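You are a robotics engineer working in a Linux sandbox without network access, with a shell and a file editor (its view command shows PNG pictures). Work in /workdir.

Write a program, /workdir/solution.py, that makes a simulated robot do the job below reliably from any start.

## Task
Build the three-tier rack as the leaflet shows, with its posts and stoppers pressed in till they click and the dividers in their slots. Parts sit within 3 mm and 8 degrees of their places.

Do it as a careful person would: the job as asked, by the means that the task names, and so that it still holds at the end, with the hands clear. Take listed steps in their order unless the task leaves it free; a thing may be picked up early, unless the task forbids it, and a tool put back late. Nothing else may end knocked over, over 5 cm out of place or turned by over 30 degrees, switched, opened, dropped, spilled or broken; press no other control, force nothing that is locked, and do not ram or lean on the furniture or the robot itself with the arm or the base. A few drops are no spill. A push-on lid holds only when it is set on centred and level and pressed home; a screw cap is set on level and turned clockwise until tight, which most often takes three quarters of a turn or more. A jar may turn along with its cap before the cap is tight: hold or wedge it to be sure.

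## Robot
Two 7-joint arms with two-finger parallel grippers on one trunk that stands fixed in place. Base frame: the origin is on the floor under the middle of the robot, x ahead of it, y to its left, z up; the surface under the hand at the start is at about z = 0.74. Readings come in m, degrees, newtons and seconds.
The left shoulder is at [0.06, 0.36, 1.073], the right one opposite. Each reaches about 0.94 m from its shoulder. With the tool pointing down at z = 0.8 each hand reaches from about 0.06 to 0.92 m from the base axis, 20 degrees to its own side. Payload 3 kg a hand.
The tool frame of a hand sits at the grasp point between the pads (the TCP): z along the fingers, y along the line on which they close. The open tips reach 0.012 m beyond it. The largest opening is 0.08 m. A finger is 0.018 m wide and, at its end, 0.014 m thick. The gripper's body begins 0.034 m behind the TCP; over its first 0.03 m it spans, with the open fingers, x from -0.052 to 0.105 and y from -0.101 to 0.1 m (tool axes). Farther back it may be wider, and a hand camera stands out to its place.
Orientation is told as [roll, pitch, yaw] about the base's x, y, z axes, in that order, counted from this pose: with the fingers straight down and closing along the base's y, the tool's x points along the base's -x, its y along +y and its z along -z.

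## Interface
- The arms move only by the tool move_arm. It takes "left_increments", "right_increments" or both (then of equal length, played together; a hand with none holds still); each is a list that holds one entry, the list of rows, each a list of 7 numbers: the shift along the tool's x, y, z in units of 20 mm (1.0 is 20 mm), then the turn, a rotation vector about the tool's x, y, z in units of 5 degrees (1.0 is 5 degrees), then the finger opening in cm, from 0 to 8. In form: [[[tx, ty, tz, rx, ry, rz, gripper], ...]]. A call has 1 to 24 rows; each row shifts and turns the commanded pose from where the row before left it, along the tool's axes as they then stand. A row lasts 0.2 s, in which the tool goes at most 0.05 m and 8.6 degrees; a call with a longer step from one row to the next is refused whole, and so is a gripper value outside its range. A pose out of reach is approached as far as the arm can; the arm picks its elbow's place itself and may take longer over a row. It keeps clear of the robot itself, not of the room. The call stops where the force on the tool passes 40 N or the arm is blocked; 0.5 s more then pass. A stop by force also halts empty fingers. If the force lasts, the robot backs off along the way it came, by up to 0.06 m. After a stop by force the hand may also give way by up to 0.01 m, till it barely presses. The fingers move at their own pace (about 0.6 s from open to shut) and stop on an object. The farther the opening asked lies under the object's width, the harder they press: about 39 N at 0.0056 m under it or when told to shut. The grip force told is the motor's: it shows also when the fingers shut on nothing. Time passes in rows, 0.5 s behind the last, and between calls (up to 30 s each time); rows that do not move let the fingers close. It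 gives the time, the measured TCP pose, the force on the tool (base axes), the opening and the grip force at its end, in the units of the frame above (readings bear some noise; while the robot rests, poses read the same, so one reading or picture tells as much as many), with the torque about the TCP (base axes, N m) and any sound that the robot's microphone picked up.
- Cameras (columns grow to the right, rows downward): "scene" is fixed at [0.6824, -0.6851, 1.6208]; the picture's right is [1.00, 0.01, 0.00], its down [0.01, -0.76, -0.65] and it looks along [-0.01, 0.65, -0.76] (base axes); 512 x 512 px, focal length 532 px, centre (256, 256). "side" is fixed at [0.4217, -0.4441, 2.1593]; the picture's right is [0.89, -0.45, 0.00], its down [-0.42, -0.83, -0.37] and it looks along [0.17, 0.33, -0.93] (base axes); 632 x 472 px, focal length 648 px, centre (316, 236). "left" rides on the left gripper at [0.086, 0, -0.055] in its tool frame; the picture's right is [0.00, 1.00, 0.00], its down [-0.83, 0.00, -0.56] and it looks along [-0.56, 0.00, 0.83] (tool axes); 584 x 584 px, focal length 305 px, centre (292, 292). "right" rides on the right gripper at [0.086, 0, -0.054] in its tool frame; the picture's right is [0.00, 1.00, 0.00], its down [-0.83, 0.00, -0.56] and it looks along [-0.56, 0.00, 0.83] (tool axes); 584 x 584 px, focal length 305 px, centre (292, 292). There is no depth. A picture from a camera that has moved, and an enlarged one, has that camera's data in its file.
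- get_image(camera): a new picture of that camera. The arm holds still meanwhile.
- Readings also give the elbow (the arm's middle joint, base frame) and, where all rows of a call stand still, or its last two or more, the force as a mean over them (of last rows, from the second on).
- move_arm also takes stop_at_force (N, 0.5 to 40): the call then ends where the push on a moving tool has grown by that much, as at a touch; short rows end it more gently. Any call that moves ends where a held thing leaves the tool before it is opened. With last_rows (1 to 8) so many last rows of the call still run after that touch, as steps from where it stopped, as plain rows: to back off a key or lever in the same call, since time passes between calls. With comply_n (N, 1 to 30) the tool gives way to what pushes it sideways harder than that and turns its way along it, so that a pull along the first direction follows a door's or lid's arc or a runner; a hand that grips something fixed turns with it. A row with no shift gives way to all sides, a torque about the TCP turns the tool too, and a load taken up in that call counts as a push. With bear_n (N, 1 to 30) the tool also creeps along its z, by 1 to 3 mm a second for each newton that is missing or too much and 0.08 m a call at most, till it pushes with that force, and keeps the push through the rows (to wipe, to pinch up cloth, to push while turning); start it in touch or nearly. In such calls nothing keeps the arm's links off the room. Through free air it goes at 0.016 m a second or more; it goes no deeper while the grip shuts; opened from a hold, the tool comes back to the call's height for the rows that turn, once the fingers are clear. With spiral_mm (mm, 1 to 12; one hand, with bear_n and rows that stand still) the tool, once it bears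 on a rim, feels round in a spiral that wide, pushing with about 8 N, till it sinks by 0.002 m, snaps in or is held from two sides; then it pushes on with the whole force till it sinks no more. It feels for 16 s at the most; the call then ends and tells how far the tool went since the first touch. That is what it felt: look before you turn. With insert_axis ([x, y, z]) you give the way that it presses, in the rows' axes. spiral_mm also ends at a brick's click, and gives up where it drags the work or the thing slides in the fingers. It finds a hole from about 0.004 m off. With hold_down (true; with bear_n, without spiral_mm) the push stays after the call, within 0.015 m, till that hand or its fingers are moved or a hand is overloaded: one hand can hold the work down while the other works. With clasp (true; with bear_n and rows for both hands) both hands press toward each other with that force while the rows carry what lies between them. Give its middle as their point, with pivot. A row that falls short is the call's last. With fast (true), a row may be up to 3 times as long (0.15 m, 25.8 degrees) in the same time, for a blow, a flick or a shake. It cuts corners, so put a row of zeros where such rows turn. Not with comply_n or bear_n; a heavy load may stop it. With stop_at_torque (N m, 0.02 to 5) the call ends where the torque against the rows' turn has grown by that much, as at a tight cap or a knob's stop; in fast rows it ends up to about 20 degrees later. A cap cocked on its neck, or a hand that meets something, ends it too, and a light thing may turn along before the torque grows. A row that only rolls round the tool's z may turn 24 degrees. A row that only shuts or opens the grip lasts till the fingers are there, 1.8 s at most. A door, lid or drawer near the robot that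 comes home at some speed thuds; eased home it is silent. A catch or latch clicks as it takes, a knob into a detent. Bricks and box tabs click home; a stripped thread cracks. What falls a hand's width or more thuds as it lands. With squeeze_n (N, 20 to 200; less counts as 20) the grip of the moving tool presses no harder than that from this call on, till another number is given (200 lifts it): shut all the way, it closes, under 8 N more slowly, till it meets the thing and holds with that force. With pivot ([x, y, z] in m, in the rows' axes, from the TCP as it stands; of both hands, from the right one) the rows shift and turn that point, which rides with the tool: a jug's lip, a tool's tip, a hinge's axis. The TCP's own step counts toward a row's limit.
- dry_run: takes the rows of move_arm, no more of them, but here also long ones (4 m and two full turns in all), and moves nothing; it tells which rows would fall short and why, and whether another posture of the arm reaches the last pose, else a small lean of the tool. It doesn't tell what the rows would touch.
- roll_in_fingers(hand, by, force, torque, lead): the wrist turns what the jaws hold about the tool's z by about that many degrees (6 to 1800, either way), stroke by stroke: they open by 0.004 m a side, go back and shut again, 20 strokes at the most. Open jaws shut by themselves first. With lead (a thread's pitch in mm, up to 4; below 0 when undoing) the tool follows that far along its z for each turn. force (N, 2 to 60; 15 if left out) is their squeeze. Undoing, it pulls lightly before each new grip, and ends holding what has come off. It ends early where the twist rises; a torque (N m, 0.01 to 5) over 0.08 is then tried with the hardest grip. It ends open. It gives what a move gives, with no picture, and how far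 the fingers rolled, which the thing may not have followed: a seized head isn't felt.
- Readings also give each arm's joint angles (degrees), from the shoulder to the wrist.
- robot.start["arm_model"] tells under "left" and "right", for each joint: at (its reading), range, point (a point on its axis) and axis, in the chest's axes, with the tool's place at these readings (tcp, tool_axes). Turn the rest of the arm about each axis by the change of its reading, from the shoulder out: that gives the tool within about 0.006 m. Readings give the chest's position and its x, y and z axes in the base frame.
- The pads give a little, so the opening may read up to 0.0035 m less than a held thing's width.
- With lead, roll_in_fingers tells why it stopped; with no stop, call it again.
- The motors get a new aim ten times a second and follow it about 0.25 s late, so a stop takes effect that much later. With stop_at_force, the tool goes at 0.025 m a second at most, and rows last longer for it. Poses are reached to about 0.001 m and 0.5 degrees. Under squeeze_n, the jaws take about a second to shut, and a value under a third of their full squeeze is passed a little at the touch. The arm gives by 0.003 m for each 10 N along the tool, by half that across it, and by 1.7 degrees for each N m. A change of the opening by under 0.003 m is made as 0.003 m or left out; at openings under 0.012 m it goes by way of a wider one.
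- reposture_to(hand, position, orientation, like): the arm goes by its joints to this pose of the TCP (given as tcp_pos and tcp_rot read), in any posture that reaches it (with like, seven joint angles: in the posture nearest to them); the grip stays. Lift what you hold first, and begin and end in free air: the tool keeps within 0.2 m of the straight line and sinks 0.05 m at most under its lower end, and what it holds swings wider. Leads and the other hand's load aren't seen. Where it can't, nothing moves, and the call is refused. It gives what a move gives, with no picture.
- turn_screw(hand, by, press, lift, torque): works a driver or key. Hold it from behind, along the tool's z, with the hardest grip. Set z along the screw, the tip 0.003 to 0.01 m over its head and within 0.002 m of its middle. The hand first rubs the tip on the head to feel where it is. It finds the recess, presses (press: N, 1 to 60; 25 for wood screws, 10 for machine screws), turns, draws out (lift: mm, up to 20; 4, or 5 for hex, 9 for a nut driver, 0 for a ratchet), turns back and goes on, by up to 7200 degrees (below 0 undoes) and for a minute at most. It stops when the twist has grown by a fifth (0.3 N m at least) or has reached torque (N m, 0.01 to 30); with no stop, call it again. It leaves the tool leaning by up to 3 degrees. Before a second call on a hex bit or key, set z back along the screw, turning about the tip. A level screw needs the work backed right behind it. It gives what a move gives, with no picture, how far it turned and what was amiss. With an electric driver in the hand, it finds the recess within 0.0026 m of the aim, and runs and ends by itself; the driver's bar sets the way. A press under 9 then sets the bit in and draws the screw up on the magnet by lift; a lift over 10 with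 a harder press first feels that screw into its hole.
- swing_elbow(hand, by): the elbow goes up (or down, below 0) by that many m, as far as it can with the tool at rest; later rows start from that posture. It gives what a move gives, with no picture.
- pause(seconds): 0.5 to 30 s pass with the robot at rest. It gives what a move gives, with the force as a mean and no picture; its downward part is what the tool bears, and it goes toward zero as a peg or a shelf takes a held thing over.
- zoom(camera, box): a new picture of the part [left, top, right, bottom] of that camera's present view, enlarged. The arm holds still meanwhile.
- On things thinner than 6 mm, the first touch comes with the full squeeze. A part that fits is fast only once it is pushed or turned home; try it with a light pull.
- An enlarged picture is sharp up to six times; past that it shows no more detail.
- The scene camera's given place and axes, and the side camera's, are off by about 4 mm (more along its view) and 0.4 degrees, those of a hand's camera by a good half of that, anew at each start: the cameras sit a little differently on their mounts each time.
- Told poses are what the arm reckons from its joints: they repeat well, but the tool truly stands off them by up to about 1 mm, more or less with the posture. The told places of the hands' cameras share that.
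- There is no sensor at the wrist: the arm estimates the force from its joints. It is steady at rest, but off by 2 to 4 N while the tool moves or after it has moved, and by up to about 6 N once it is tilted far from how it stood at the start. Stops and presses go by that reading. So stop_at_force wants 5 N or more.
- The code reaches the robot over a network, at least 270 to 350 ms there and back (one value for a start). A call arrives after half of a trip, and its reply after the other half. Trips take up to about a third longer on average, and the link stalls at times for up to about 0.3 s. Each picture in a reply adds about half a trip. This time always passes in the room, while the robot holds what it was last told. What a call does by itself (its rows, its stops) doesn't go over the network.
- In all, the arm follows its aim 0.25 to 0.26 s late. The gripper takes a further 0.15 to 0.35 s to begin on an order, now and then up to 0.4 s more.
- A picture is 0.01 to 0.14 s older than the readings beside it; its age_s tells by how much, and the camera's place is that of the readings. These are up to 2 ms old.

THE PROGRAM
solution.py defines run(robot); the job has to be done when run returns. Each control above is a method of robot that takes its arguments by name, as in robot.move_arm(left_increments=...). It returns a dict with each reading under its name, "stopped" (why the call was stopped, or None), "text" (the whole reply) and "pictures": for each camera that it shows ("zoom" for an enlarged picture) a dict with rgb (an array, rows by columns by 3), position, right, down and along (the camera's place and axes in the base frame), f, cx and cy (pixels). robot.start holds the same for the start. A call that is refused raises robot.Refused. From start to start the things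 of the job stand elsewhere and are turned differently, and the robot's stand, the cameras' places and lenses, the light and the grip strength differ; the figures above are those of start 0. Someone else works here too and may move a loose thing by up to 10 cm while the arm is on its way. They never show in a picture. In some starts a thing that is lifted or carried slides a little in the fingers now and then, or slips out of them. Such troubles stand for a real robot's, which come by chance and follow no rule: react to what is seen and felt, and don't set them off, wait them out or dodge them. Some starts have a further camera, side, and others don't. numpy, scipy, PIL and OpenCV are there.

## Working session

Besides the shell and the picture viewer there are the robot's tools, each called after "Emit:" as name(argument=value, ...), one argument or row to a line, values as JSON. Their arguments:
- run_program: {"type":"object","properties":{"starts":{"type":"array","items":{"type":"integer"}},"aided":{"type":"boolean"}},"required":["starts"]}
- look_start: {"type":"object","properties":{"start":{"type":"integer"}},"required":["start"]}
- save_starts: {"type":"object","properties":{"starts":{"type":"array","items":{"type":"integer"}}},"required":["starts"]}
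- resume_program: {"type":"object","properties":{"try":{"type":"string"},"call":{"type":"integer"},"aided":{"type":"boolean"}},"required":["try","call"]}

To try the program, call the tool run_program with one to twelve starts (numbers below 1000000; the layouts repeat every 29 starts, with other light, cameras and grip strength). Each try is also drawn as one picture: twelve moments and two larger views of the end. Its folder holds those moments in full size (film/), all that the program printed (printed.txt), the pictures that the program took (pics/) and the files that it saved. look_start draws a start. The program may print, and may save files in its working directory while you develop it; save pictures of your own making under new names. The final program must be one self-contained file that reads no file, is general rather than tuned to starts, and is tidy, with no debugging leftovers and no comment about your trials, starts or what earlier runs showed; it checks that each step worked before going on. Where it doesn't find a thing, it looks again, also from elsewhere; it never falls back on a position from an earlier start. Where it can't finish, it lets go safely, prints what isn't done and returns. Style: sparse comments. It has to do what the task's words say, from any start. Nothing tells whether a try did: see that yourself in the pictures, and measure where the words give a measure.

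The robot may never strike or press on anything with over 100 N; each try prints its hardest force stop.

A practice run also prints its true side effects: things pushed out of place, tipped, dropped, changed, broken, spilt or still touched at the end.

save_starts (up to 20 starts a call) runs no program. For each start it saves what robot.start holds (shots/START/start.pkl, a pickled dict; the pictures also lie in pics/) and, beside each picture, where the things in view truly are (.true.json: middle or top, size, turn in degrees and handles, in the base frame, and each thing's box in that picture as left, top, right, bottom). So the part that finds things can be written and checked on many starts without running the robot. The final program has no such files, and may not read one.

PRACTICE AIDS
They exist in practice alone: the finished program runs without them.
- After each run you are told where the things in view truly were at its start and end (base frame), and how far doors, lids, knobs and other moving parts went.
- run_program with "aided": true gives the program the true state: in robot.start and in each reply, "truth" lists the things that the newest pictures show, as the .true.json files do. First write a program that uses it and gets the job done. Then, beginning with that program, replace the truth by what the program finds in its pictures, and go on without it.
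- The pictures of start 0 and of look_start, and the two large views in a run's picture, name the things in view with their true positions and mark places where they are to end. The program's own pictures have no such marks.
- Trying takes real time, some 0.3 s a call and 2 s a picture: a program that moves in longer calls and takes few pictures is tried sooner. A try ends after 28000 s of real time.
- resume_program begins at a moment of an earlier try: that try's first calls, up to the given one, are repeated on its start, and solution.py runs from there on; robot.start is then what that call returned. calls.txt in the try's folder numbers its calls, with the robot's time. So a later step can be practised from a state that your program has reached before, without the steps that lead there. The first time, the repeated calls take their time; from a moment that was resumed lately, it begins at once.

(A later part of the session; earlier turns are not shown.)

```bash
cd /workdir && cat src/40_arm.py
```

```text
BALLS = MM * np.array([(0, -35, -5, 32), (0, 35, -5, 32), (0, -70, -70, 48), (0, 0, -70, 55), (0, 70, -70, 48),
                       (85, 0, -72, 38), (0, 0, -140, 80), (0, 0, -210, 70)])
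FOREARM = np.array([(along / 5, 0) for along in range(6)] + [(0, 0.08), (0.25, 0.065)])
Posture = namedtuple('Posture', 'stretch roll bend twist wrist hinge elbow')


class Trouble(Exception):
    """A step went wrong and may be tried again."""


def frames(stances):
    """A stance is x, y, z, yaw, roll and pitch, which tips the hand about its closing axis."""
    stances = np.atleast_2d(stances)
    (cy, cr, cp), (sy, sr, sp), zero = np.cos(stances[:, 3:].T * DEG), np.sin(stances[:, 3:].T * DEG), 0 * stances[:, 0]
    return np.array([[sy * sr * sp - cy * cp, -sy * cr, -cy * sp - sy * sr * cp, stances[:, 0]],
                     [-sy * cp - cy * sr * sp, cy * cr, cy * sr * cp - sy * sp, stances[:, 1]],
                     [cr * sp, sr, -cr * cp, stances[:, 2]], [zero, zero, zero, zero + 1]]).transpose(2, 0, 1)


def stance_of(tool, yaw):
    angles = Rotation.from_matrix(tool[..., :3, :3] @ DOWN).as_euler('ZXY', degrees=True)
    angles[..., 0] = yaw + wrap(angles[..., 0] - yaw)
    return np.concatenate([tool[..., :3, 3], angles], -1)


def raised(stance, height):
    return stance + np.array([0, 0, height, 0, 0, 0])


def paced(path, step, turn=7.5):
    """Even steps along a path of stances."""
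    path = np.asarray(path)
    moves = np.diff(path, axis=0)
    spans = np.maximum(np.linalg.norm(moves[:, :3], axis=1) / step, np.abs(moves[:, 3:]).sum(1) / turn)
    clock = np.concatenate([[0], np.cumsum(spans + 1e-9)])
    ticks = np.linspace(0, clock[-1], int(np.ceil(clock[-1])) + 1)
    return np.column_stack([np.interp(ticks, clock, values) for values in path.T])


def rows_along(path, opening):
    tools = frames(path)
    steps = np.linalg.inv(tools[:-1]) @ tools[1:]
    turns = Rotation.from_matrix(steps[:, :3, :3]).as_rotvec(degrees=True)
    return np.column_stack([steps[:, :3, 3] / 0.02, turns / 5, np.full(len(steps), opening * 100)]).tolist()


class Arm:
    def __init__(self, robot, side):
        start = robot.start
        self.robot, self.side, self.sign = robot, side, 1 if side == 'left' else -1
        self.chest = pose(start['chest position'], np.transpose(start['chest axes']))
        self.model = {key: np.array(value) for key, value in start['arm_model'][side].items()}
        self.shoulder = apply(self.chest, self.model['point'][0])
        self.other = self.held = self.hold = self.origin = self.dropped = None
        self.read(start)
        self.stance = stance_of(self.tool, self.sign * self.joints[6] + heading(self.tool[:3, 3] - self.shoulder))
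        self.opening, self.clearance = 0.08, 0.02
        self.parked = np.array([0.6, 0.57 * self.sign, 1.11, 0, 0, 0])
        self.clicked = False
        self.eye = Eye()
        self.lens = start['pictures'][side]
        self.mount = inverse(self.tool) @ camera_pose(self.lens)

    def read(self, reply):
        turn = Rotation.from_euler('xyz', reply[f'{self.side}_tcp_rot'], degrees=True).as_matrix() @ DOWN
        self.tool = pose(reply[f'{self.side}_tcp_pos'], turn)
        self.joints = np.array(reply[f'{self.side}_joint angles'])
        self.force = np.array(reply[f'{self.side}_force'])
        self.width = reply[f'{self.side}_grip_width']
        self.time = reply['t']  #D
        if self.held:
            self.held.pose = self.tool @ self.hold

    def follow(self, path, **options):
        """Plays a path that begins at the present stance. Gives the reason if it was stopped."""
        rows = rows_along(path, self.opening)
        spoil(self, rows, options); path = np.vstack([path] + [path[-1:]] * 9)  #D
        for first in range(0, len(rows), 24):
            try:
                reply = self.robot.move_arm(**{f'{self.side}_increments': [rows[first:first + 24]]}, **options)
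            except self.robot.Refused as refusal:
                raise Trouble(f'a move was refused: {refusal}') from None
            self.read(reply)
            self.other.read(reply)
            self.clicked |= any(word in reply['text'] for word in ('snap', 'click'))
            aim = path[min(first + 24, len(rows))]
            # The joints move in small steps, so only a part of a small error is taken up.
            share = 1 if reply['stopped'] or self.miss(aim) > 2.5 * MM else 0.35
            self.stance = aim + share * (stance_of(self.tool, aim[3]) - aim)
            note_reply(self, reply, aim, options)  #D
            self.check_grip('left the tool' in (reply['stopped'] or ''))
            self.other.check_grip()
            if reply['stopped']:
                return reply['stopped']
        return None

    def check_grip(self, gone=False):
        if self.held and (gone and not self.clicked or self.width < 1.2 * MM):
            self.dropped, self.held = self.held, None
            raise Trouble(f'the {self.dropped} slipped out')
        if self.held and self.held.kind == 'post' and self.held.upright and self.width < 0.012:
            slid = SHAPES['post'][1].points[:, 2].max() - apply(inverse(self.hold), fingers(0)[0].points)[:, 2].min()
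            if slid > 0.008:
                self.hold = self.hold @ pose(-slid * UP)
                raise Trouble(f'the {self.held} has slid down to its pin')

    def line(self, goal, step=0.02, **options):
        return self.follow(paced([self.stance, goal], step), **options)

    def go(self, path):
        stopped = self.follow(path)
        if stopped:
            raise Trouble(f'the {self.side} arm was stopped: {stopped}')

    def miss(self, goal):
        error = stance_of(self.tool, goal[3]) - goal
        return np.linalg.norm(error[:3]) + 0.06 * DEG * np.linalg.norm(error[3:])

    def settle(self, goal):
        for _ in range(3):
            self.go(paced([self.stance, goal], 0.012))
            if self.miss(goal) < 1.7 * MM:
                return
        if self.miss(goal) > 4 * MM:
            raise Trouble(f'the {self.side} arm falls short')

    def lower(self, depth, force, step):
        return self.line(raised(self.stance, -depth), step, stop_at_force=force)

    def lift(self, height, step=0.01):
        self.go(paced([self.stance, raised(self.stance, height)], step))

    def press(self):
        """Pushes down harder and harder till something clicks."""
        deepest = self.stance[2] - PEG - 0.004
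        for force in (16, 24, 30, 35):
            if not self.clicked and self.stance[2] > deepest:
                self.lower(0.004 + force * 0.6 * MM, force, 0.0012)

    def ease(self):
        """Takes the push off what the hand has set down."""
        for _ in range(3):
            if self.force[2] > 6:
                self.line(raised(self.stance, (self.force[2] - 3) * 0.35 * MM))

    def grip(self, opening):
        self.opening = opening
        self.follow(np.array([self.stance, self.stance]))

    def take(self, thing, clearance):
        """Notes how a thing is held, and the opening that lets it go."""
        self.held, self.hold, self.clearance, self.clicked = thing, inverse(self.tool) @ thing.pose, clearance, False

    def release(self, opening):
        self.held = None
        self.grip(opening)

    def linkage(self, joints):
        """The tool's pose in the chest's axes at these joint angles, and how it moves with each of them."""
        frame, axes = np.eye(4), []
        for angle, point, axis in zip(joints - self.model['at'], self.model['point'], self.model['axis']):
            axes.append((apply(frame, point), frame[:3, :3] @ axis))
            turn = spin(unit(axis) * angle * DEG)
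            frame = frame @ pose(point - turn @ point, turn)
        tool = frame @ pose(self.model['tcp'], self.model['tool_axes'].T)
        return tool, np.array([[*np.cross(axis, tool[:3, 3] - point), *(0.15 * axis)] for point, axis in axes]).T

    def offset(self, joints, goal):
        """How far a pose in the chest's axes is from the tool's at these joint angles, and the joints' effects."""
        tool, rates = self.linkage(joints)
        turn = Rotation.from_matrix(goal[:3, :3] @ tool[:3, :3].T).as_rotvec()
        return np.concatenate([goal[:3, 3] - tool[:3, 3], 0.15 * turn]), rates

    def solved(self, joints, goal, free=1):
        """The joint angles that reach a pose by the least motion, as the arm itself would."""
        for _ in range(3):
            error, rates = self.offset(joints, goal)
            rates = rates * free
            step = np.linalg.solve(rates.T @ rates + 1e-5 * np.eye(7), rates.T @ error) / DEG
            joints = joints + np.clip(step, -10, 10)
        return joints

    def reposture(self, stance, like):
        orientation = Rotation.from_matrix(frames(stance)[0, :3, :3] @ DOWN).as_euler('xyz', degrees=True)
        try:
            reply = self.robot.reposture_to(hand=self.side, position=stance[:3].tolist(),
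                                            orientation=orientation.tolist(), like=list(map(float, like)))
        except self.robot.Refused:
            note('      refused', st(stance), np.rint(like))  #D
            return False
        self.read(reply)
        self.stance = stance if self.miss(stance) < 5 * MM else self.unwound(stance_of(self.tool, 0.0))
        note_reply(self, reply, stance, 'elbow')  #D
        self.check_grip()
        return True

    def raise_elbow(self, slack):
        """Brings the elbow back on top, where the plans expect it. The tool may stray by the slack meanwhile."""
        if abs(self.joints[2]) < 14:
            return
        kept, joints, postures = self.linkage(self.joints)[0], self.joints, []
        free, (low, high) = np.arange(7) != 2, self.model['range'].T

        def stray(angles):
            return np.linalg.norm(self.offset(angles, kept)[0])

        for twist in np.linspace(joints[2], 0, int(abs(joints[2]) / 3) + 1)[1:]:
            joints = self.solved(np.where(free, joints, twist), kept, free)
            if stray(joints) < 2 * MM and (joints > low + 6).all() and (joints < high - 6).all():
                postures.append(joints)
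        while postures and abs(self.joints[2] - postures[-1][2]) > 8:
            near = [k for k, like in enumerate(postures) if stray((self.joints + like) / 2) < slack]
            if not near or not self.reposture(self.stance, postures[near[-1]]):
                return
            postures = postures[near[-1] + 1:]

    def glide(self, path):
        """Follows a path through free air, with a halt wherever the elbow would drift too far."""
        first, joints = 0, self.joints
        for k, tool in enumerate(inverse(self.chest) @ frames(path)):
            joints = self.solved(joints, tool)
            if abs(joints[2]) > 45 and first + 2 < k < len(path) - 2:
                self.go(np.vstack([self.stance, path[first + 1:k + 1]]))
                self.raise_elbow(0.012)
                first, joints = k, self.joints
        self.go(np.vstack([self.stance, path[first + 1:]]))

    def untangle(self):
        """Goes by the joints to the parking place if the arm has wound itself into another posture."""
        if abs(self.joints[2]) > 70 or abs(self.joints[4]) > 130 or self.joints[5] < -10:
            note('   UNTANGLE', self.joints)  #D
            self.follow(paced([self.stance, raised(self.stance, max(1.2 - self.stance[2], 0.01))], 0.02))
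            for height in (0.1, 0.2, 0.3):
                if self.reposture(raised(self.parked, height), (-20, 5, 0, 100, 0, 75, -20)):
                    return

    def shot(self, about=None, size=None):
        """A picture from the hand camera, enlarged to show this size about a point if one is given."""
        if about is None:
            picture = self.robot.get_image(camera=self.side)['pictures'][self.side]
        else:
            x, y, depth = apply(inverse(self.tool @ self.mount), about)
            f, centre = self.lens['f'], np.array([self.lens['cx'], self.lens['cy']])
            half = int(np.clip(size / 2 * f / max(depth, 0.05), 50, centre.min() - 1))
            middle = np.clip(centre + f * np.array([x, y]) / max(depth, 0.05), half, 2 * centre - half).astype(int)
            box = [*(middle - half).tolist(), *(middle + half).tolist()]
            picture = self.robot.zoom(camera=self.side, box=box)['pictures']['zoom']
        return Shot(picture, self.eye, [(self.tool, fingers(self.width) + PALM),
                                        (self.other.tool, fingers(self.other.width) + PALM + WRIST)])

    def posture(self, stances):
        """The arm's postures with the elbow on top."""
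        stances = np.atleast_2d(stances)
        tools = frames(stances)
        pointing = tools[:, :3, 2]
        flange = tools[:, :3, 3] - 0.207 * pointing
        offset = square(flange - self.shoulder, pointing)
        stretch = np.linalg.norm(flange - 0.088 * offset - self.shoulder, axis=1)
        roll, bend = 0, 180
        for _ in range(5):
            wrist = flange - 0.088 * offset
            span = np.linalg.norm(wrist - self.shoulder, axis=1, keepdims=True)
            line = (wrist - self.shoulder) / span
            up = square(UP, line)
            along = np.minimum((span ** 2 + 0.3266 ** 2 - 0.3928 ** 2) / (2 * span), 0.3266)
            elbow = self.shoulder + along * line + np.sqrt(np.maximum(0.3266 ** 2 - along ** 2, 0)) * up
            forearm = unit(wrist - elbow)
            forearm = 0.978 * forearm - 0.21 * square(up, forearm)
            offset = square(forearm, pointing)
            hinge = np.cross(offset, pointing)
            roll = np.maximum(roll, between(hinge, np.cross(up, line)))
            bend = np.minimum(bend, between(forearm, pointing))
        twist = np.arctan2(-(offset * tools[:, :3, 1]).sum(1), -(offset * tools[:, :3, 0]).sum(1)) / DEG
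        wound = stances[:, 3] - heading(stances[:, :3] - self.shoulder)
        return Posture(stretch, roll, bend, self.sign * (wound + wrap(twist - wound)), wrist, hinge, elbow)

    def unwound(self, stances):
        """The same poses with the yaw counted within the wrist's range."""
        middle = heading(stances[..., :3] - self.shoulder) - 45 * self.sign
        return np.concatenate([stances[..., :3], (middle + wrap(stances[..., 3] - middle))[..., None],
                               stances[..., 4:]], -1)

    def strain(self, stances, rise=0.0):
        """How awkward each stance is, infinite where it is out of reach."""
        stances = np.atleast_2d(stances)
        stretch, roll, bend, twist, *_ = self.posture(stances)
        cramp = np.maximum(0.44 - stretch, 0) / 0.05
        stretch = np.maximum(stretch, self.posture(raised(stances, rise)).stretch - 0.004)
        cost = ((np.maximum(stretch - 0.64, 0) / 0.06) ** 2 + 2 * ramp(stretch, 0.7, 0.717) + cramp ** 2
                + 1.5 * (np.maximum(25 - bend, 0) / 18) ** 2 + (np.maximum(roll - 75, 0) / 40) ** 2
                + 0.5 * (stances[:, 5] / 45) ** 2 + 0.5 * ((twist + 30) / 160) ** 2)
        possible = (stretch < 0.717) & (bend > 11) & (roll < 115) & (np.abs(twist + 45) < 155)
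        return np.where(possible & (np.abs(stances[:, 5]) < 100), cost, np.inf)

    def aimed(self, point, yaw, pitch, distance, gaze=34):
        """The stance that shows a point at this angle from the fingers' direction."""
        stance = np.array([0, 0, 0, yaw, 0, pitch], float)
        stance[:3] = point - apply(frames(stance)[0], self.mount[:3, 3] + distance * spin([0, -gaze * DEG, 0]) @ UP)
        return stance

    def bulk(self, stances):
        """Balls that cover the arm and what it holds."""
        balls = BALLS
        if self.held:
            cloud = apply(self.hold, CLOUDS[self.held.kind])
            balls = np.vstack([balls, np.pad(cloud[::len(cloud) // 30], ((0, 0), (0, 1)), constant_values=0.02)])
        hand = np.vstack([apply(tool, balls[:, :3]) for tool in frames(stances)])
        forearm = self.forearm(stances).reshape(-1, 3)
        radii = np.tile(balls[:, 3], len(hand) // len(balls))
        return np.vstack([hand, forearm]), np.concatenate([radii, np.full(len(forearm), 0.075)])

    def gap(self, stances):
        """How far these stances keep from the other arm."""
        (mine, my_radii), (its, its_radii) = self.bulk(stances), self.other.bulk(self.other.stance)
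        return (np.linalg.norm(mine[:, None] - its, axis=2) - my_radii[:, None] - its_radii).min()

    def hides(self, points, cameras):
        """Which of these cameras the hand's body keeps from seeing all of the points."""
        back, hidden = inverse(self.tool), np.zeros(len(cameras), bool)
        for point, solid in itertools.product(apply(back, points), PALM + WRIST):
            hidden |= np.isfinite(solid.entry(point, unit(apply(back, cameras) - point)))
        return hidden

    def forearm(self, stances):
        """Points along the forearm and on the plate at its inner side."""
        wrist, hinge, elbow = (value[:, None] for value in self.posture(stances)[4:])
        return wrist + FOREARM[:, :1] * (elbow - wrist) - self.sign * FOREARM[:, 1:] * hinge
```

```bash
cd /workdir && grep -v '^      t' runs/041_start223/log.txt | cut -c1-220 | head -70; cat runs/041_start223/printed.txt | tail -40
```

```text
bench {'tray': 3, 'post': 8, 'divider': 4, 'stopper': 4} kit [0.6487 0.0624] leaflet [1.0173 0.0252] doubts 3
    lavender tray [0.8036 0.0657 0.7691] lean 0 head 91.2
    pink tray [0.898  0.3768 0.7692] lean 0 head 177.8
    teal tray [ 0.8542 -0.1985  0.7687] lean 0 head 91.2
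    white stopper [0.6492 0.0353 0.7732] lean 0 head -134.4
    white stopper [0.7156 0.2084 0.7601] lean 90 head 105.6
    white stopper [ 0.6613 -0.0637  0.76  ] lean 90 head -155.9
    white stopper [0.6504 0.2213 0.7604] lean 89 head -105.4
site 3.03 [] 3.02 [0.7745 0.0251]
relay stopper 312 [2.4, 2.4, 2.5, 2.5, 2.6, 2.7, 2.7, 2.7] 7.4
pick white stopper at [ 0.6613 -0.0637  0.76  ] left cost 7.42 (0.6558 -0.0661 0.7626 -65.9 0.0 0.0)
   confirm white stopper 0.89 moved [-0.1, 0.2, 0.0] lean 90 turn 0.6
   picture v001_at_stopper
   grip (0.6558 -0.0660 0.7626 -65.3 0.0 0.0) 0.044 cost 7.45
   aim (0.7664 0.2140 0.7639 10.0 -0.3 -0.0) 6.3
TROUBLE the white stopper slipped out 
search [0.7658 0.2211] {'tray': 0, 'post': 0, 'divider': 0, 'stopper': 1}
   confirm white post 0.93 moved [0.2, 0.1, 0.1] lean 0 turn -0.0
   confirm white post 0.95 moved [0.1, 0.1, 0.3] lean 0 turn 0.0
   confirm white post 0.91 moved [0.0, 0.1, 0.3] lean 0 turn -0.0
   confirm white stopper 0.87 moved [3.8, 1.0, 0.1] lean 90 turn -0.3
   confirm white stopper 0.93 moved [3.8, -1.2, 0.2] lean 87 turn 0.2
   stray stopper 412 [ 0.8032 -0.0054  0.7922] [112.0, 84.0, 72.0] 0.29 [0.8019 0.0068 0.7993] lean 23
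   stray stopper 315 [0.7873 0.2223 0.7637] [24.0, 32.0, 40.0] 0.92 [0.7877 0.2252 0.7603] lean 90
   stray stopper 116 [0.8322 0.0272 0.8127] [60.0, 64.0, 48.0] 0.24 [0.8353 0.0105 0.798 ] lean 107
   stray stopper 115 [0.7309 0.1389 0.7681] [24.0, 108.0, 40.0] 0.14 [0.7479 0.1254 0.7617] lean 111
   stray stopper 64 [0.9708 0.2409 0.7695] [40.0, 12.0, 48.0] 0.42 [0.9756 0.2319 0.7648] lean 20
   picture v002_search
   found white stopper [0.7877 0.2252 0.7603] lean 90
site 3.03 [] 2.58 [0.762  0.0248]
pick lavender tray at [0.8036 0.0657 0.7691] left cost 0.17 (0.7421 0.0644 0.7790 -88.8 0.0 0.0)
   confirm lavender tray 0.97 moved [-0.2, 0.1, -0.2] lean 0 turn -0.0
   picture v003_at_tray
   grip (0.7419 0.0645 0.7788 -88.8 0.0 0.0) 0.022 cost 0.18
   aim (0.7006 0.0230 0.7792 -88.8 0.0 -0.0) 0.0
   confirm lavender tray 0.97 moved [0.4, -0.0, -0.2] lean 0 turn -0.0
   picture v004_at_tray
STEP divider lavender [ 0.7631 -0.0062  0.7528]
pick yellow divider at [ 0.6896 -0.1269  0.7689] right cost 0.56 (0.6896 -0.1269 0.7809 1.2 0.0 -12.0)
   confirm yellow divider 0.92 moved [-1.3, -0.5, 0.2] lean 0 turn 0.0
   picture v005_at_divider
   grip (0.6883 -0.1274 0.7811 1.2 0.0 -12.0) 0.020 cost 0.60
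   aim (0.7625 -0.0062 0.7850 1.2 0.0 -12.0) 0.3
   watch 272 cost 2.25 (0.7618 0.1911 0.9236 -90.0 0.0 -36.0)
   inspect [('yellow divider', 221, 0.99), ('lavender tray', 629, 0.97)] held [-1.2, 0.0, 0.1, -0.0, 0.1, 0.1] tier [-0.4, 0.0, -0.0, -0.0, -0.0, 0.1] drift [0.0, 0.5, -0.0, 0.1, 0.0, -0.1] [-0.5, -0.1, 0.3, -0.1, 0.1, -
   picture v006_insp_divider
   down to 0.3 mm, aside [0.7, -0.7]
   seated yellow divider 207 1.0 [0.1, -0.8, 0.2, -0.7, 0.1, -0.0]
   picture v007_done_divider
STEP divider lavender [0.7617 0.0554 0.7528]
pick yellow divider at [ 0.6907 -0.1789  0.7688] right cost 1.40 (0.6907 -0.1789 0.7808 1.2 0.0 -12.0)
   confirm yellow divider 0.92 moved [-0.9, -0.2, 0.2] lean 0 turn -0.0
   picture v008_at_divider
   grip (0.6898 -0.1791 0.7811 1.2 0.0 -12.0) 0.020 cost 1.43
   aim (0.7614 0.0554 0.7843 1.3 0.0 -12.0) 1.1
TROUBLE the yellow divider slipped out 
search [ 0.7106 -0.1125] {'tray': 0, 'post': 0, 'divider': 1, 'stopper': 0}
   rack moved [-0.0, 0.0, 0.0, 0.0, 0.0, 0.0]
   confirm yellow divider 0.95 moved [-0.2, -0.3, -0.1] lean 0 turn -0.2
   stray divider 2537 [ 0.6917 -0.1337  0.7808] [120.0, 40.0, 72.0] 0.91 [ 0.6968 -0.1313  0.7627] lean 94
   picture v009_search
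   found yellow divider [ 0.6968 -0.1313  0.7627] lean 94
STEP divider lavender [0.7617 0.0554 0.7528]
pick yellow divider at [ 0.6968 -0.1313  0.7627] right cost 1.29 (0.6567 -0.1314 0.7759 1.0 -3.8 -0.1)
   confirm yellow divider 0.89 moved [0.7, -0.4, -0.4] lean 94 turn -0.2
   picture v010_at_divider
   grip (0.6574 -0.1316 0.7759 0.7 -3.8 -0.1) 0.050 cost 1.49
   handover 80 2.85 ('(0.5800 0.0000 1.0000 90.0 -45.0 0.0)', '(0.5962 0.0404 1.0004 -90.0 -45.0 -22.0)', [12.0, 0.0, 29.7, -0.0, -158.0, -0.0])
   pass 0.93 [1.1, -1.9, -0.0, -3.7, -0.1, 0.3]
   picture v011_pass
Trying again, as the white stopper slipped out.
Trying again, as the yellow divider slipped out.
Trying again, as the white post has slid down to its pin.
Trying again, as the white post slipped out.
Trying again, as the white stopper slipped out.
Trying again, as no stopper can be brought to its place.
Trying again, as no stopper can be brought to its place.
Trying again, as no stopper can be brought to its place.
Trying again, as no stopper can be brought to its place.
Trying again, as no stopper can be brought to its place.
Trying again, as no stopper can be brought to its place.
Trying again, as no stopper can be brought to its place.
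Trying again, as no stopper can be brought to its place.
Trying again, as no stopper can be brought to its place.
The rack is not finished, as no stopper can be brought to its place. Still missing: a stopper on the teal tray.
```

```bash
cd /workdir && grep -v '^      t' runs/041_start223/log.txt | grep -v -E 'confirm white post|picture|inspect|watch|   down to|pressed to|   aim|   grip|confirm yellow' | cut -c1-200 | sed -n 38,150p; ls runs/041_start223 | head -80
```

```text
pick yellow divider at [ 0.6968 -0.1313  0.7627] right cost 1.29 (0.6567 -0.1314 0.7759 1.0 -3.8 -0.1)
   handover 80 2.85 ('(0.5800 0.0000 1.0000 90.0 -45.0 0.0)', '(0.5962 0.0404 1.0004 -90.0 -45.0 -22.0)', [12.0, 0.0, 29.7, -0.0, -158.0, -0.0])
   pass 0.93 [1.1, -1.9, -0.0, -3.7, -0.1, 0.3]
   seated yellow divider 194 0.99 [0.4, 0.3, 0.2, -0.3, -0.0, -0.0]
   confirm lavender tray 0.91 moved [0.2, -0.1, 0.4] lean 0 turn -0.2
   confirm pink tray 0.83 moved [-0.9, -2.6, 0.2] lean 0 turn 0.1
   confirm teal tray 0.85 moved [0.1, -2.8, -0.2] lean 0 turn 0.1
   confirm white stopper 0.90 moved [-0.2, -3.4, 0.3] lean 0 turn -0.0
   confirm white stopper 0.84 moved [-0.0, -3.1, 0.2] lean 86 turn -0.9
   confirm white stopper 0.82 moved [-0.8, -3.5, -0.5] lean 90 turn -0.1
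   confirm white stopper 0.79 moved [0.1, -3.1, -0.3] lean 90 turn -0.0
STEP post lavender [ 0.834  -0.0767  0.7751]
pick white post at [0.6439 0.2576 0.7964] right cost 6.63 (0.6438 0.2576 0.8199 60.0 0.0 -30.0)
STEP post lavender [0.8286 0.1204 0.7752]
pick white post at [0.6953 0.4153 0.7965] left cost 4.79 (0.6953 0.4153 0.8200 -60.0 0.0 -12.0)
STEP post lavender [ 0.6945 -0.0788  0.7752]
pick white post at [0.6403 0.414  0.7966] left cost 4.70 (0.6403 0.4140 0.8201 -60.0 0.0 -12.0)
STEP post lavender [0.6916 0.1189 0.7752]
pick white post at [0.6413 0.3618 0.7967] left cost 4.08 (0.6413 0.3618 0.8202 -75.0 0.0 0.0)
TROUBLE the white post has slid down to its pin 
STEP post lavender [0.6916 0.1189 0.7752]
TROUBLE the white post slipped out 
search [0.6769 0.1949] {'tray': 0, 'post': 1, 'divider': 0, 'stopper': 0}
   confirm white stopper 0.29 moved [6.7, -5.4, -0.5] lean 76 turn 104.1
   confirm white stopper 0.00 moved [0.0, 0.0, 0.0] lean 90 turn 0.0
   confirm white stopper 0.74 moved [13.3, 2.2, 0.1] lean 76 turn 7.3
   stray post 1210 [ 0.7873 -0.037   0.8827] [128.0, 128.0, 80.0] 0.16 [ 0.792  -0.0527  0.8739] lean 75
   stray post 1007 [0.7329 0.2045 0.7685] [84.0, 52.0, 60.0] 0.92 [0.7359 0.2033 0.7583] lean 90
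   stray post 378 [0.745  0.1309 0.7655] [48.0, 28.0, 48.0] 0.42 [0.7556 0.122  0.7446] lean 142
   stray post 236 [0.7485 0.0071 0.807 ] [116.0, 88.0, 72.0] 0.17 [0.7415 0.0234 0.8169] lean 99
   stray post 160 [0.7867 0.0582 0.79  ] [104.0, 84.0, 52.0] 0.56 [0.7919 0.0492 0.7601] lean 106
   stray stopper 1210 [ 0.7873 -0.037   0.8827] [128.0, 128.0, 80.0] 0.23 [ 0.7845 -0.0432  0.873 ] lean 86
   stray stopper 378 [0.745  0.1309 0.7655] [48.0, 28.0, 48.0] 0.87 [0.7432 0.1272 0.7601] lean 89
   stray stopper 236 [0.7485 0.0071 0.807 ] [116.0, 88.0, 72.0] 0.11 [0.7421 0.0198 0.81  ] lean 83
   stray stopper 160 [0.7867 0.0582 0.79  ] [104.0, 84.0, 52.0] 0.24 [0.7919 0.0555 0.7752] lean 44
   stray stopper 73 [ 0.7272 -0.0502  0.781 ] [40.0, 44.0, 36.0] 0.25 [ 0.7314 -0.0507  0.7739] lean 149
   found white post [0.7359 0.2033 0.7583] lean 90
   found white stopper [0.7432 0.1272 0.7601] lean 89
search [0.7556 0.122 ] {'tray': 0, 'post': 0, 'divider': 0, 'stopper': 1}
   rack moved [0.6, -0.0, -0.0, -0.0, 0.0, 0.1]
   confirm white stopper 0.93 moved [0.2, 0.4, -0.2] lean 0 turn -0.0
   confirm white stopper 0.87 moved [-0.3, 0.1, 1.2] lean 84 turn -5.4
   confirm white stopper 0.88 moved [0.1, -0.2, -0.1] lean 89 turn 0.5
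   stray stopper 1986 [ 0.8369 -0.0814  0.8856] [164.0, 172.0, 84.0] 0.04 [ 0.8359 -0.0811  0.8758] lean 9
   stray stopper 315 [0.7686 0.0223 0.7871] [132.0, 144.0, 52.0] 0.11 [0.7677 0.0436 0.8026] lean 73
   stray stopper 38 [0.6849 0.1238 0.7633] [24.0, 24.0, 28.0] 0.56 [0.6914 0.1192 0.7559] lean 2
   stray stopper 25 [0.7542 0.0566 0.7558] [68.0, 4.0, 8.0] 0.61 [0.7579 0.0503 0.7523] lean 114
   stray stopper 24 [0.7813 0.081  0.8747] [44.0, 20.0, 28.0] 0.18 [0.7787 0.0761 0.8852] lean 67
   found white stopper [0.7579 0.0503 0.7523] lean 114
STEP post lavender [0.6916 0.1194 0.7752]
relay post 112 [2.4, 2.6, 3.4, 3.5, 3.6, 3.8, 4.0, 4.1] 14.4
pick white post at [0.7359 0.2032 0.7582] right cost 14.44 (0.7009 0.1840 0.7683 28.7 0.0 -22.0)
pick white post at [ 0.6538 -0.1531  0.7702] left cost 4.31 (0.6531 -0.1486 0.7761 -80.8 0.0 -12.0)
STEP tray lavender [0.7629 0.0223 0.8542]
pick pink tray at [0.8971 0.3742 0.7694] left cost 2.59 (0.8949 0.3127 0.7793 -182.1 -0.0 22.0)
   confirm pink tray 0.95 moved [-0.0, -0.2, -0.4] lean 0 turn 0.1
   seated pink tray 693 0.97 [-0.2, 0.4, -0.4, 0.1, -0.0, -0.0]
   confirm lavender tray 0.88 moved [-0.0, 0.4, 0.1] lean 0 turn -0.0
   confirm teal tray 0.81 moved [0.4, 0.1, -0.2] lean 0 turn 0.0
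   confirm white stopper 0.83 moved [0.0, -0.5, -0.1] lean 0 turn -0.0
   confirm white stopper 0.86 moved [0.3, 0.1, -1.1] lean 90 turn -1.4
   confirm white stopper 0.74 moved [0.0, 0.0, -0.1] lean 88 turn -1.5
   confirm white stopper 0.00 moved [7.3, -16.2, 0.1] lean 114 turn 46.2
search [0.7579 0.0503] {'tray': 0, 'post': 0, 'divider': 0, 'stopper': 1}
   rack moved [0.0, 0.1, -0.0, -0.0, -0.0, 0.0]
   confirm white stopper 0.90 moved [0.1, 0.4, -0.0] lean 0 turn 0.0
   confirm white stopper 0.75 moved [-0.1, -0.0, 0.0] lean 89 turn 2.0
   stray stopper 56 [ 0.8097 -0.2185  0.8346] [52.0, 20.0, 8.0] 0.17 [ 0.8127 -0.2204  0.8291] lean 91
   stray stopper 32 [ 0.767  -0.1551  0.9293] [16.0, 28.0, 28.0] 0.19 [ 0.7716 -0.1646  0.9218] lean 73
   stray stopper 32 [ 0.8688 -0.151   0.941 ] [12.0, 40.0, 4.0] 0.11 [ 0.8714 -0.1536  0.9518] lean 50
   stray stopper 22 [ 0.8665 -0.2038  0.8356] [24.0, 24.0, 8.0] 0.15 [ 0.8583 -0.2059  0.8284] lean 100
search [ 0.7716 -0.1646] {'tray': 0, 'post': 0, 'divider': 0, 'stopper': 1}
   confirm teal tray 0.89 moved [-0.2, -0.2, 0.3] lean 0 turn 0.0
   stray stopper 16833 [ 0.9325 -0.4457  0.7727] [184.0, 224.0, 96.0] 0.00 [ 0.9343 -0.4409  0.7813] lean 90
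   stray stopper 760 [ 0.8319 -0.4006  0.7909] [52.0, 144.0, 96.0] 0.26 [ 0.8298 -0.3919  0.8008] lean 77
   stray stopper 231 [ 1.0483 -0.1802  0.9102] [16.0, 48.0, 36.0] 0.06 [ 1.047  -0.1874  0.913 ] lean 42
   stray stopper 208 [ 0.9239 -0.1992  0.7835] [32.0, 228.0, 52.0] 0.18 [ 0.9108 -0.1998  0.7791] lean 114
   stray stopper 197 [ 1.0399 -0.2386  0.865 ] [28.0, 36.0, 36.0] 0.12 [ 1.0429 -0.233   0.8682] lean 99
search [0.7034 0.3136] {'tray': 0, 'post': 0, 'divider': 0, 'stopper': 1}
   confirm white stopper 0.82 moved [-0.3, 0.0, 0.0] lean 88 turn 0.6
   stray stopper 17189 [ 0.9354 -0.4464  0.7716] [192.0, 224.0, 96.0] 0.00 [ 0.9377 -0.4412  0.7808] lean 90
   stray stopper 3255 [0.9876 0.3223 0.8944] [104.0, 88.0, 116.0] 0.00 [0.9878 0.3152 0.8992] lean 90
   stray stopper 1618 [0.9888 0.4847 0.7762] [104.0, 48.0, 56.0] 0.10 [0.9944 0.4874 0.7799] lean 44
   stray stopper 480 [1.0328 0.1764 1.0223] [28.0, 112.0, 8.0] 0.00 [1.0314 0.1722 1.0221] lean 90
   stray stopper 290 [ 0.9264 -0.2187  0.7831] [48.0, 244.0, 64.0] 0.06 [ 0.9008 -0.215   0.7858] lean 117
search [0.9944 0.4874] {'tray': 0, 'post': 0, 'divider': 0, 'stopper': 1}
   stray stopper 17189 [ 0.9354 -0.4464  0.7716] [192.0, 224.0, 96.0] 0.00 [ 0.9377 -0.4412  0.7808] lean 90
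   stray stopper 4203 [0.9975 0.3053 0.8749] [108.0, 116.0, 216.0] 0.07 [0.979  0.3024 0.8799] lean 44
   stray stopper 943 [0.9964 0.5268 0.7589] [120.0, 100.0, 56.0] 0.04 [0.9946 0.5411 0.7696] lean 136
   stray stopper 480 [1.0328 0.1764 1.0223] [28.0, 112.0, 8.0] 0.00 [1.0314 0.1722 1.0221] lean 90
   stray stopper 353 [ 0.928  -0.2095  0.7791] [48.0, 244.0, 64.0] 0.12 [ 0.9122 -0.2106  0.776 ] lean 115
search [ 0.714  -0.1863] {'tray': 0, 'post': 0, 'divider': 0, 'stopper': 1}
   confirm teal tray 0.95 moved [-0.2, -0.0, 0.2] lean 0 turn -0.0
   stray stopper 18230 [ 0.9336 -0.4512  0.7713] [192.0, 224.0, 96.0] 0.00 [ 0.9368 -0.4436  0.7807] lean 90
   stray stopper 4203 [0.9975 0.3053 0.8749] [108.0, 116.0, 216.0] 0.07 [0.979  0.3024 0.8799] lean 44
   stray stopper 930 [0.9967 0.5271 0.7591] [120.0, 100.0, 56.0] 0.07 [0.9865 0.5387 0.7628] lean 147
   stray stopper 480 [1.0328 0.1764 1.0223] [28.0, 112.0, 8.0] 0.00 [1.0314 0.1722 1.0221] lean 90
   stray stopper 360 [ 0.929  -0.2128  0.7778] [48.0, 232.0, 64.0] 0.19 [ 0.9114 -0.2098  0.7788] lean 117
search [ 0.9114 -0.2098] {'tray': 0, 'post': 0, 'divider': 0, 'stopper': 1}
   confirm teal tray 0.92 moved [0.1, 0.0, -0.1] lean 0 turn 0.0
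   stray stopper 18028 [ 0.9357 -0.4535  0.7709] [188.0, 208.0, 96.0] 0.00 [ 0.9388 -0.4487  0.7805] lean 90
   stray stopper 4194 [0.9976 0.3053 0.8751] [108.0, 120.0, 216.0] 0.15 [0.9911 0.2934 0.8716] lean 69
   stray stopper 930 [0.9967 0.5271 0.7591] [120.0, 100.0, 56.0] 0.07 [0.9865 0.5387 0.7628] lean 147
   stray stopper 480 [1.0328 0.1764 1.0223] [28.0, 112.0, 8.0] 0.00 [1.0314 0.1722 1.0221] lean 90
   stray stopper 296 [ 0.8397 -0.4567  0.761 ] [36.0, 136.0, 60.0] 0.20 [ 0.8409 -0.4546  0.7742] lean 40
search [0.8834 0.3174] {'tray': 0, 'post': 0, 'divider': 0, 'stopper': 1}
   confirm white stopper 0.89 moved [0.2, -0.1, -0.1] lean 89 turn -1.0
   stray stopper 18028 [ 0.9357 -0.4535  0.7709] [188.0, 208.0, 96.0] 0.00 [ 0.9388 -0.4487  0.7805] lean 90
   stray stopper 5034 [1.0011 0.2991 0.8664] [108.0, 120.0, 216.0] 0.10 [0.9825 0.2999 0.8762] lean 75
   stray stopper 3233 [0.9895 0.5472 0.7673] [108.0, 116.0, 56.0] 0.10 [0.9936 0.5381 0.7786] lean 13
   stray stopper 480 [1.0328 0.1764 1.0223] [28.0, 112.0, 8.0] 0.00 [1.0314 0.1722 1.0221] lean 90
   stray stopper 296 [ 0.8397 -0.4567  0.761 ] [36.0, 136.0, 60.0] 0.20 [ 0.8409 -0.4546  0.7742] lean 40
search [ 0.8409 -0.4546] {'tray': 0, 'post': 0, 'divider': 0, 'stopper': 1}
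calls.txt
film
film.png
insp006.pkl
insp012.pkl
insp016.pkl
insp018.pkl
insp020.pkl
insp027.pkl
insp029.pkl
insp041.pkl
insp043.pkl
insp045.pkl
insp047.pkl
insp049.pkl
insp052.pkl
insp055.pkl
insp058.pkl
insp087.pkl
insp091.pkl
job0037.pkl
job0174.pkl
job0297.pkl
job0372.pkl
job0419.pkl
job0464.pkl
job0625.pkl
job0677.pkl
job0954.pkl
job0993.pkl
job1035.pkl
job1067.pkl
job1104.pkl
job1140.pkl
job1188.pkl
job1227.pkl
job2091.pkl
job2207.pkl
log.txt
pics
printed.txt
search001_1.pkl
search008_1.pkl
search021_1.pkl
search022_2.pkl
search031_1.pkl
search032_2.pkl
search033_3.pkl
search034_4.pkl
search035_5.pkl
search036_6.pkl
search037_7.pkl
search038_8.pkl
search059_1.pkl
search060_2.pkl
search061_3.pkl
search062_4.pkl
search063_5.pkl
search064_6.pkl
search065_7.pkl
search066_8.pkl
search067_1.pkl
search068_2.pkl
search069_3.pkl
search070_4.pkl
search071_5.pkl
search072_6.pkl
search073_7.pkl
search074_8.pkl
search075_9.pkl
search076_1.pkl
search077_2.pkl
search078_3.pkl
search079_4.pkl
search080_5.pkl
search081_6.pkl
search082_7.pkl
search083_8.pkl
search084_9.pkl
search091_1.pkl
```

```bash
cd /workdir && grep -n -A14 'slid down to its pin' runs/041_start223/log.txt | cut -c1-240 | head -40; grep -n -B10 'slid down to its pin' runs/041_start223/log.txt | cut -c1-240 | head -20; cat t_track.py | head -40
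```

```text
311:TROUBLE the white post has slid down to its pin 
312-      t479 l (0.6414 0.3620 0.8752 -75.2 0.0 0.0) err [-0.1, -0.2, -0.2] [-0.1, 0.0, 0.0] F [0.6, 0.8, -2.0] w 0.0086 q [-5, 22, 5, 121, -3, 38, -73]   
313-STEP post lavender [0.6916 0.1189 0.7752]
314-   aim (0.6917 0.1186 0.8662 -74.1 -0.0 0.0) 0.0
315-      t482 l (0.6771 0.1946 0.9009 -74.1 -0.2 0.1) err [-14.6, 76.0, 0.7] [-0.0, -0.2, 0.1] F [0.5, 0.7, -0.4] w 0.0 q [8, 28, 7, 107, -5, 46, -56]  stopped in row 11 (left hand): the held thing left the tool; the commanded pose is now 
316-TROUBLE the white post slipped out 
317-      t484 l (0.6769 0.1945 0.9007 -74.2 -0.2 0.1) err [-0.2, -0.1, -0.2] [-0.1, -0.0, 0.0] F [0.9, 1.0, -1.4] w 0.0319 q [8, 28, 7, 107, -4, 46, -56]   heard: thud, thud
318-      t485 l (0.6775 0.1945 0.9327 -74.2 -0.2 0.1) err [0.5, -0.1, -0.4] [-0.1, -0.0, 0.0] F [-0.4, -1.2, -1.2] w 0.0319 q [8, 25, 8, 106, -4, 50, -56]   
319-search [0.6769 0.1949] {'tray': 0, 'post': 1, 'divider': 0, 'stopper': 0}
320-      t489 l (0.6129 0.1931 0.9400 0.0 0.0 -14.9) err [0.1, -0.5, 0.0] [0.0, 0.0, 0.1] F [0.2, 0.5, -0.6] w 0.0796 q [21, 10, -4, 131, -9, 24, 25]   
321-      t493 l (0.6753 0.2092 0.9432 -90.1 0.2 0.2) err [-0.3, 0.0, 0.3] [-0.1, 0.2, 0.2] F [-0.2, -0.1, -0.4] w 0.0796 q [5, 23, 10, 107, -5, 50, -73]   
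322-      t498 l (0.6088 0.1838 0.9401 -170.0 0.0 25.0) err [0.1, -0.4, 0.1] [0.0, 0.0, -0.0] F [0.4, -1.1, -1.7] w 0.0796 q [4, 10, 12, 133, -43, 19, -115]   
323-   confirm white post 0.93 moved [0.2, 0.2, -0.0] lean 0 turn 0.0
324-   confirm white post 0.91 moved [0.1, 0.2, 0.1] lean 0 turn -0.0
325-   confirm white post 0.95 moved [-0.0, 0.5, 0.2] lean 0 turn 0.0
301-      t468 l (0.6395 0.3621 0.8669 -74.7 0.0 0.0) err [-1.8, 0.3, 1.7] [0.3, 0.0, 0.0] F [-0.4, 1.1, -0.3] w 0.0799 q [-5, 22, 4, 121, -3, 36, -73]   
302-   confirm white post 0.89 moved [0.2, 0.4, 0.1] lean 0 turn 0.0
303-   picture v021_at_post
304-   grip (0.6415 0.3622 0.8203 -75.0 0.0 0.0) 0.032 cost 0.47
305-      t470 l (0.6397 0.3616 0.8638 -74.7 0.0 0.0) err [0.2, -0.5, -0.1] [0.0, 0.0, 0.0] F [-0.5, 1.1, 3.2] w 0.0317 q [-5, 23, 4, 121, -3, 36, -73]   
306-      t472 l (0.6413 0.3615 0.8624 -75.2 0.0 0.0) err [-0.2, -0.7, 0.1] [-0.2, 0.0, 0.0] F [0.2, 0.8, 1.4] w 0.0317 q [-5, 23, 5, 121, -3, 36, -73]   
307-      t472 l (0.6415 0.3620 0.8539 -75.2 0.0 0.0) err [0.0, -0.2, 0.6] [-0.2, 0.0, 0.0] F [0.4, -0.4, 1.0] w 0.0317 q [-5, 24, 4, 120, -3, 35, -73]   
308-      t475 l (0.6416 0.3620 0.8205 -75.2 0.0 0.0) err [0.1, -0.2, 0.2] [-0.2, 0.0, 0.0] F [0.3, 0.0, -0.3] w 0.0317 q [-4, 28, 4, 120, -4, 32, -73] {'stop_at_force': 10}  
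309-      t476 l (0.6415 0.3620 0.8201 -75.2 0.0 0.0) err [-0.0, -0.1, -0.3] [-0.1, 0.0, 0.0] F [0.3, 0.3, -0.4] w 0.0176 q [-4, 28, 4, 120, -4, 32, -73]   
310-      t478 l (0.6415 0.3624 0.8504 -75.2 0.0 0.0) err [-0.0, 0.3, 0.1] [-0.1, 0.0, 0.0] F [1.2, 0.2, -1.0] w 0.0086 q [-5, 25, 5, 121, -4, 35, -73]   
311:TROUBLE the white post has slid down to its pin 
import sys,json,glob,numpy as np,cv2
d=sys.argv[1]; cx,cy=map(float,sys.argv[2:4]); half=float(sys.argv[4]) if len(sys.argv)>4 else .1
lo,hi=(int(sys.argv[5]),int(sys.argv[6])) if len(sys.argv)>5 else (0,9999)
n=150; g=np.linspace(half,-half,n); P=np.stack(np.broadcast_arrays(cx+g[:,None],cy+g[None],.76),-1)
tiles=[]
for f in sorted(glob.glob(d+'/pics/*.json')):
    k=int(f.split('/')[-1].split('_')[0])
    if 'true' in f or not lo<=k<=hi: continue
    c=json.load(open(f))
    if 'along' not in c: continue
    q=P-np.array(c['position']); z=q@c['along']; u=c['cx']+c['f']*(q@c['right'])/z; v=c['cy']+c['f']*(q@c['down'])/z
    im=cv2.imread(glob.glob(f[:-5]+'.[pj][np]g')[0])
    if z.min()<=0 or not (0<u[n//2,n//2]<im.shape[1] and 0<v[n//2,n//2]<im.shape[0]): continue
    t=cv2.remap(im,u.astype('f4'),v.astype('f4'),cv2.INTER_LINEAR); cv2.putText(t,f.split('/')[-1][:-5],(2,12),0,.4,(0,255,0)); tiles.append(t)
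while len(tiles)%10: tiles.append(tiles[0]*0)
cv2.imwrite('/tmp/track.jpg',np.vstack([np.hstack(tiles[i:i+10]) for i in range(0,len(tiles),10)]))
print(len(tiles))
```

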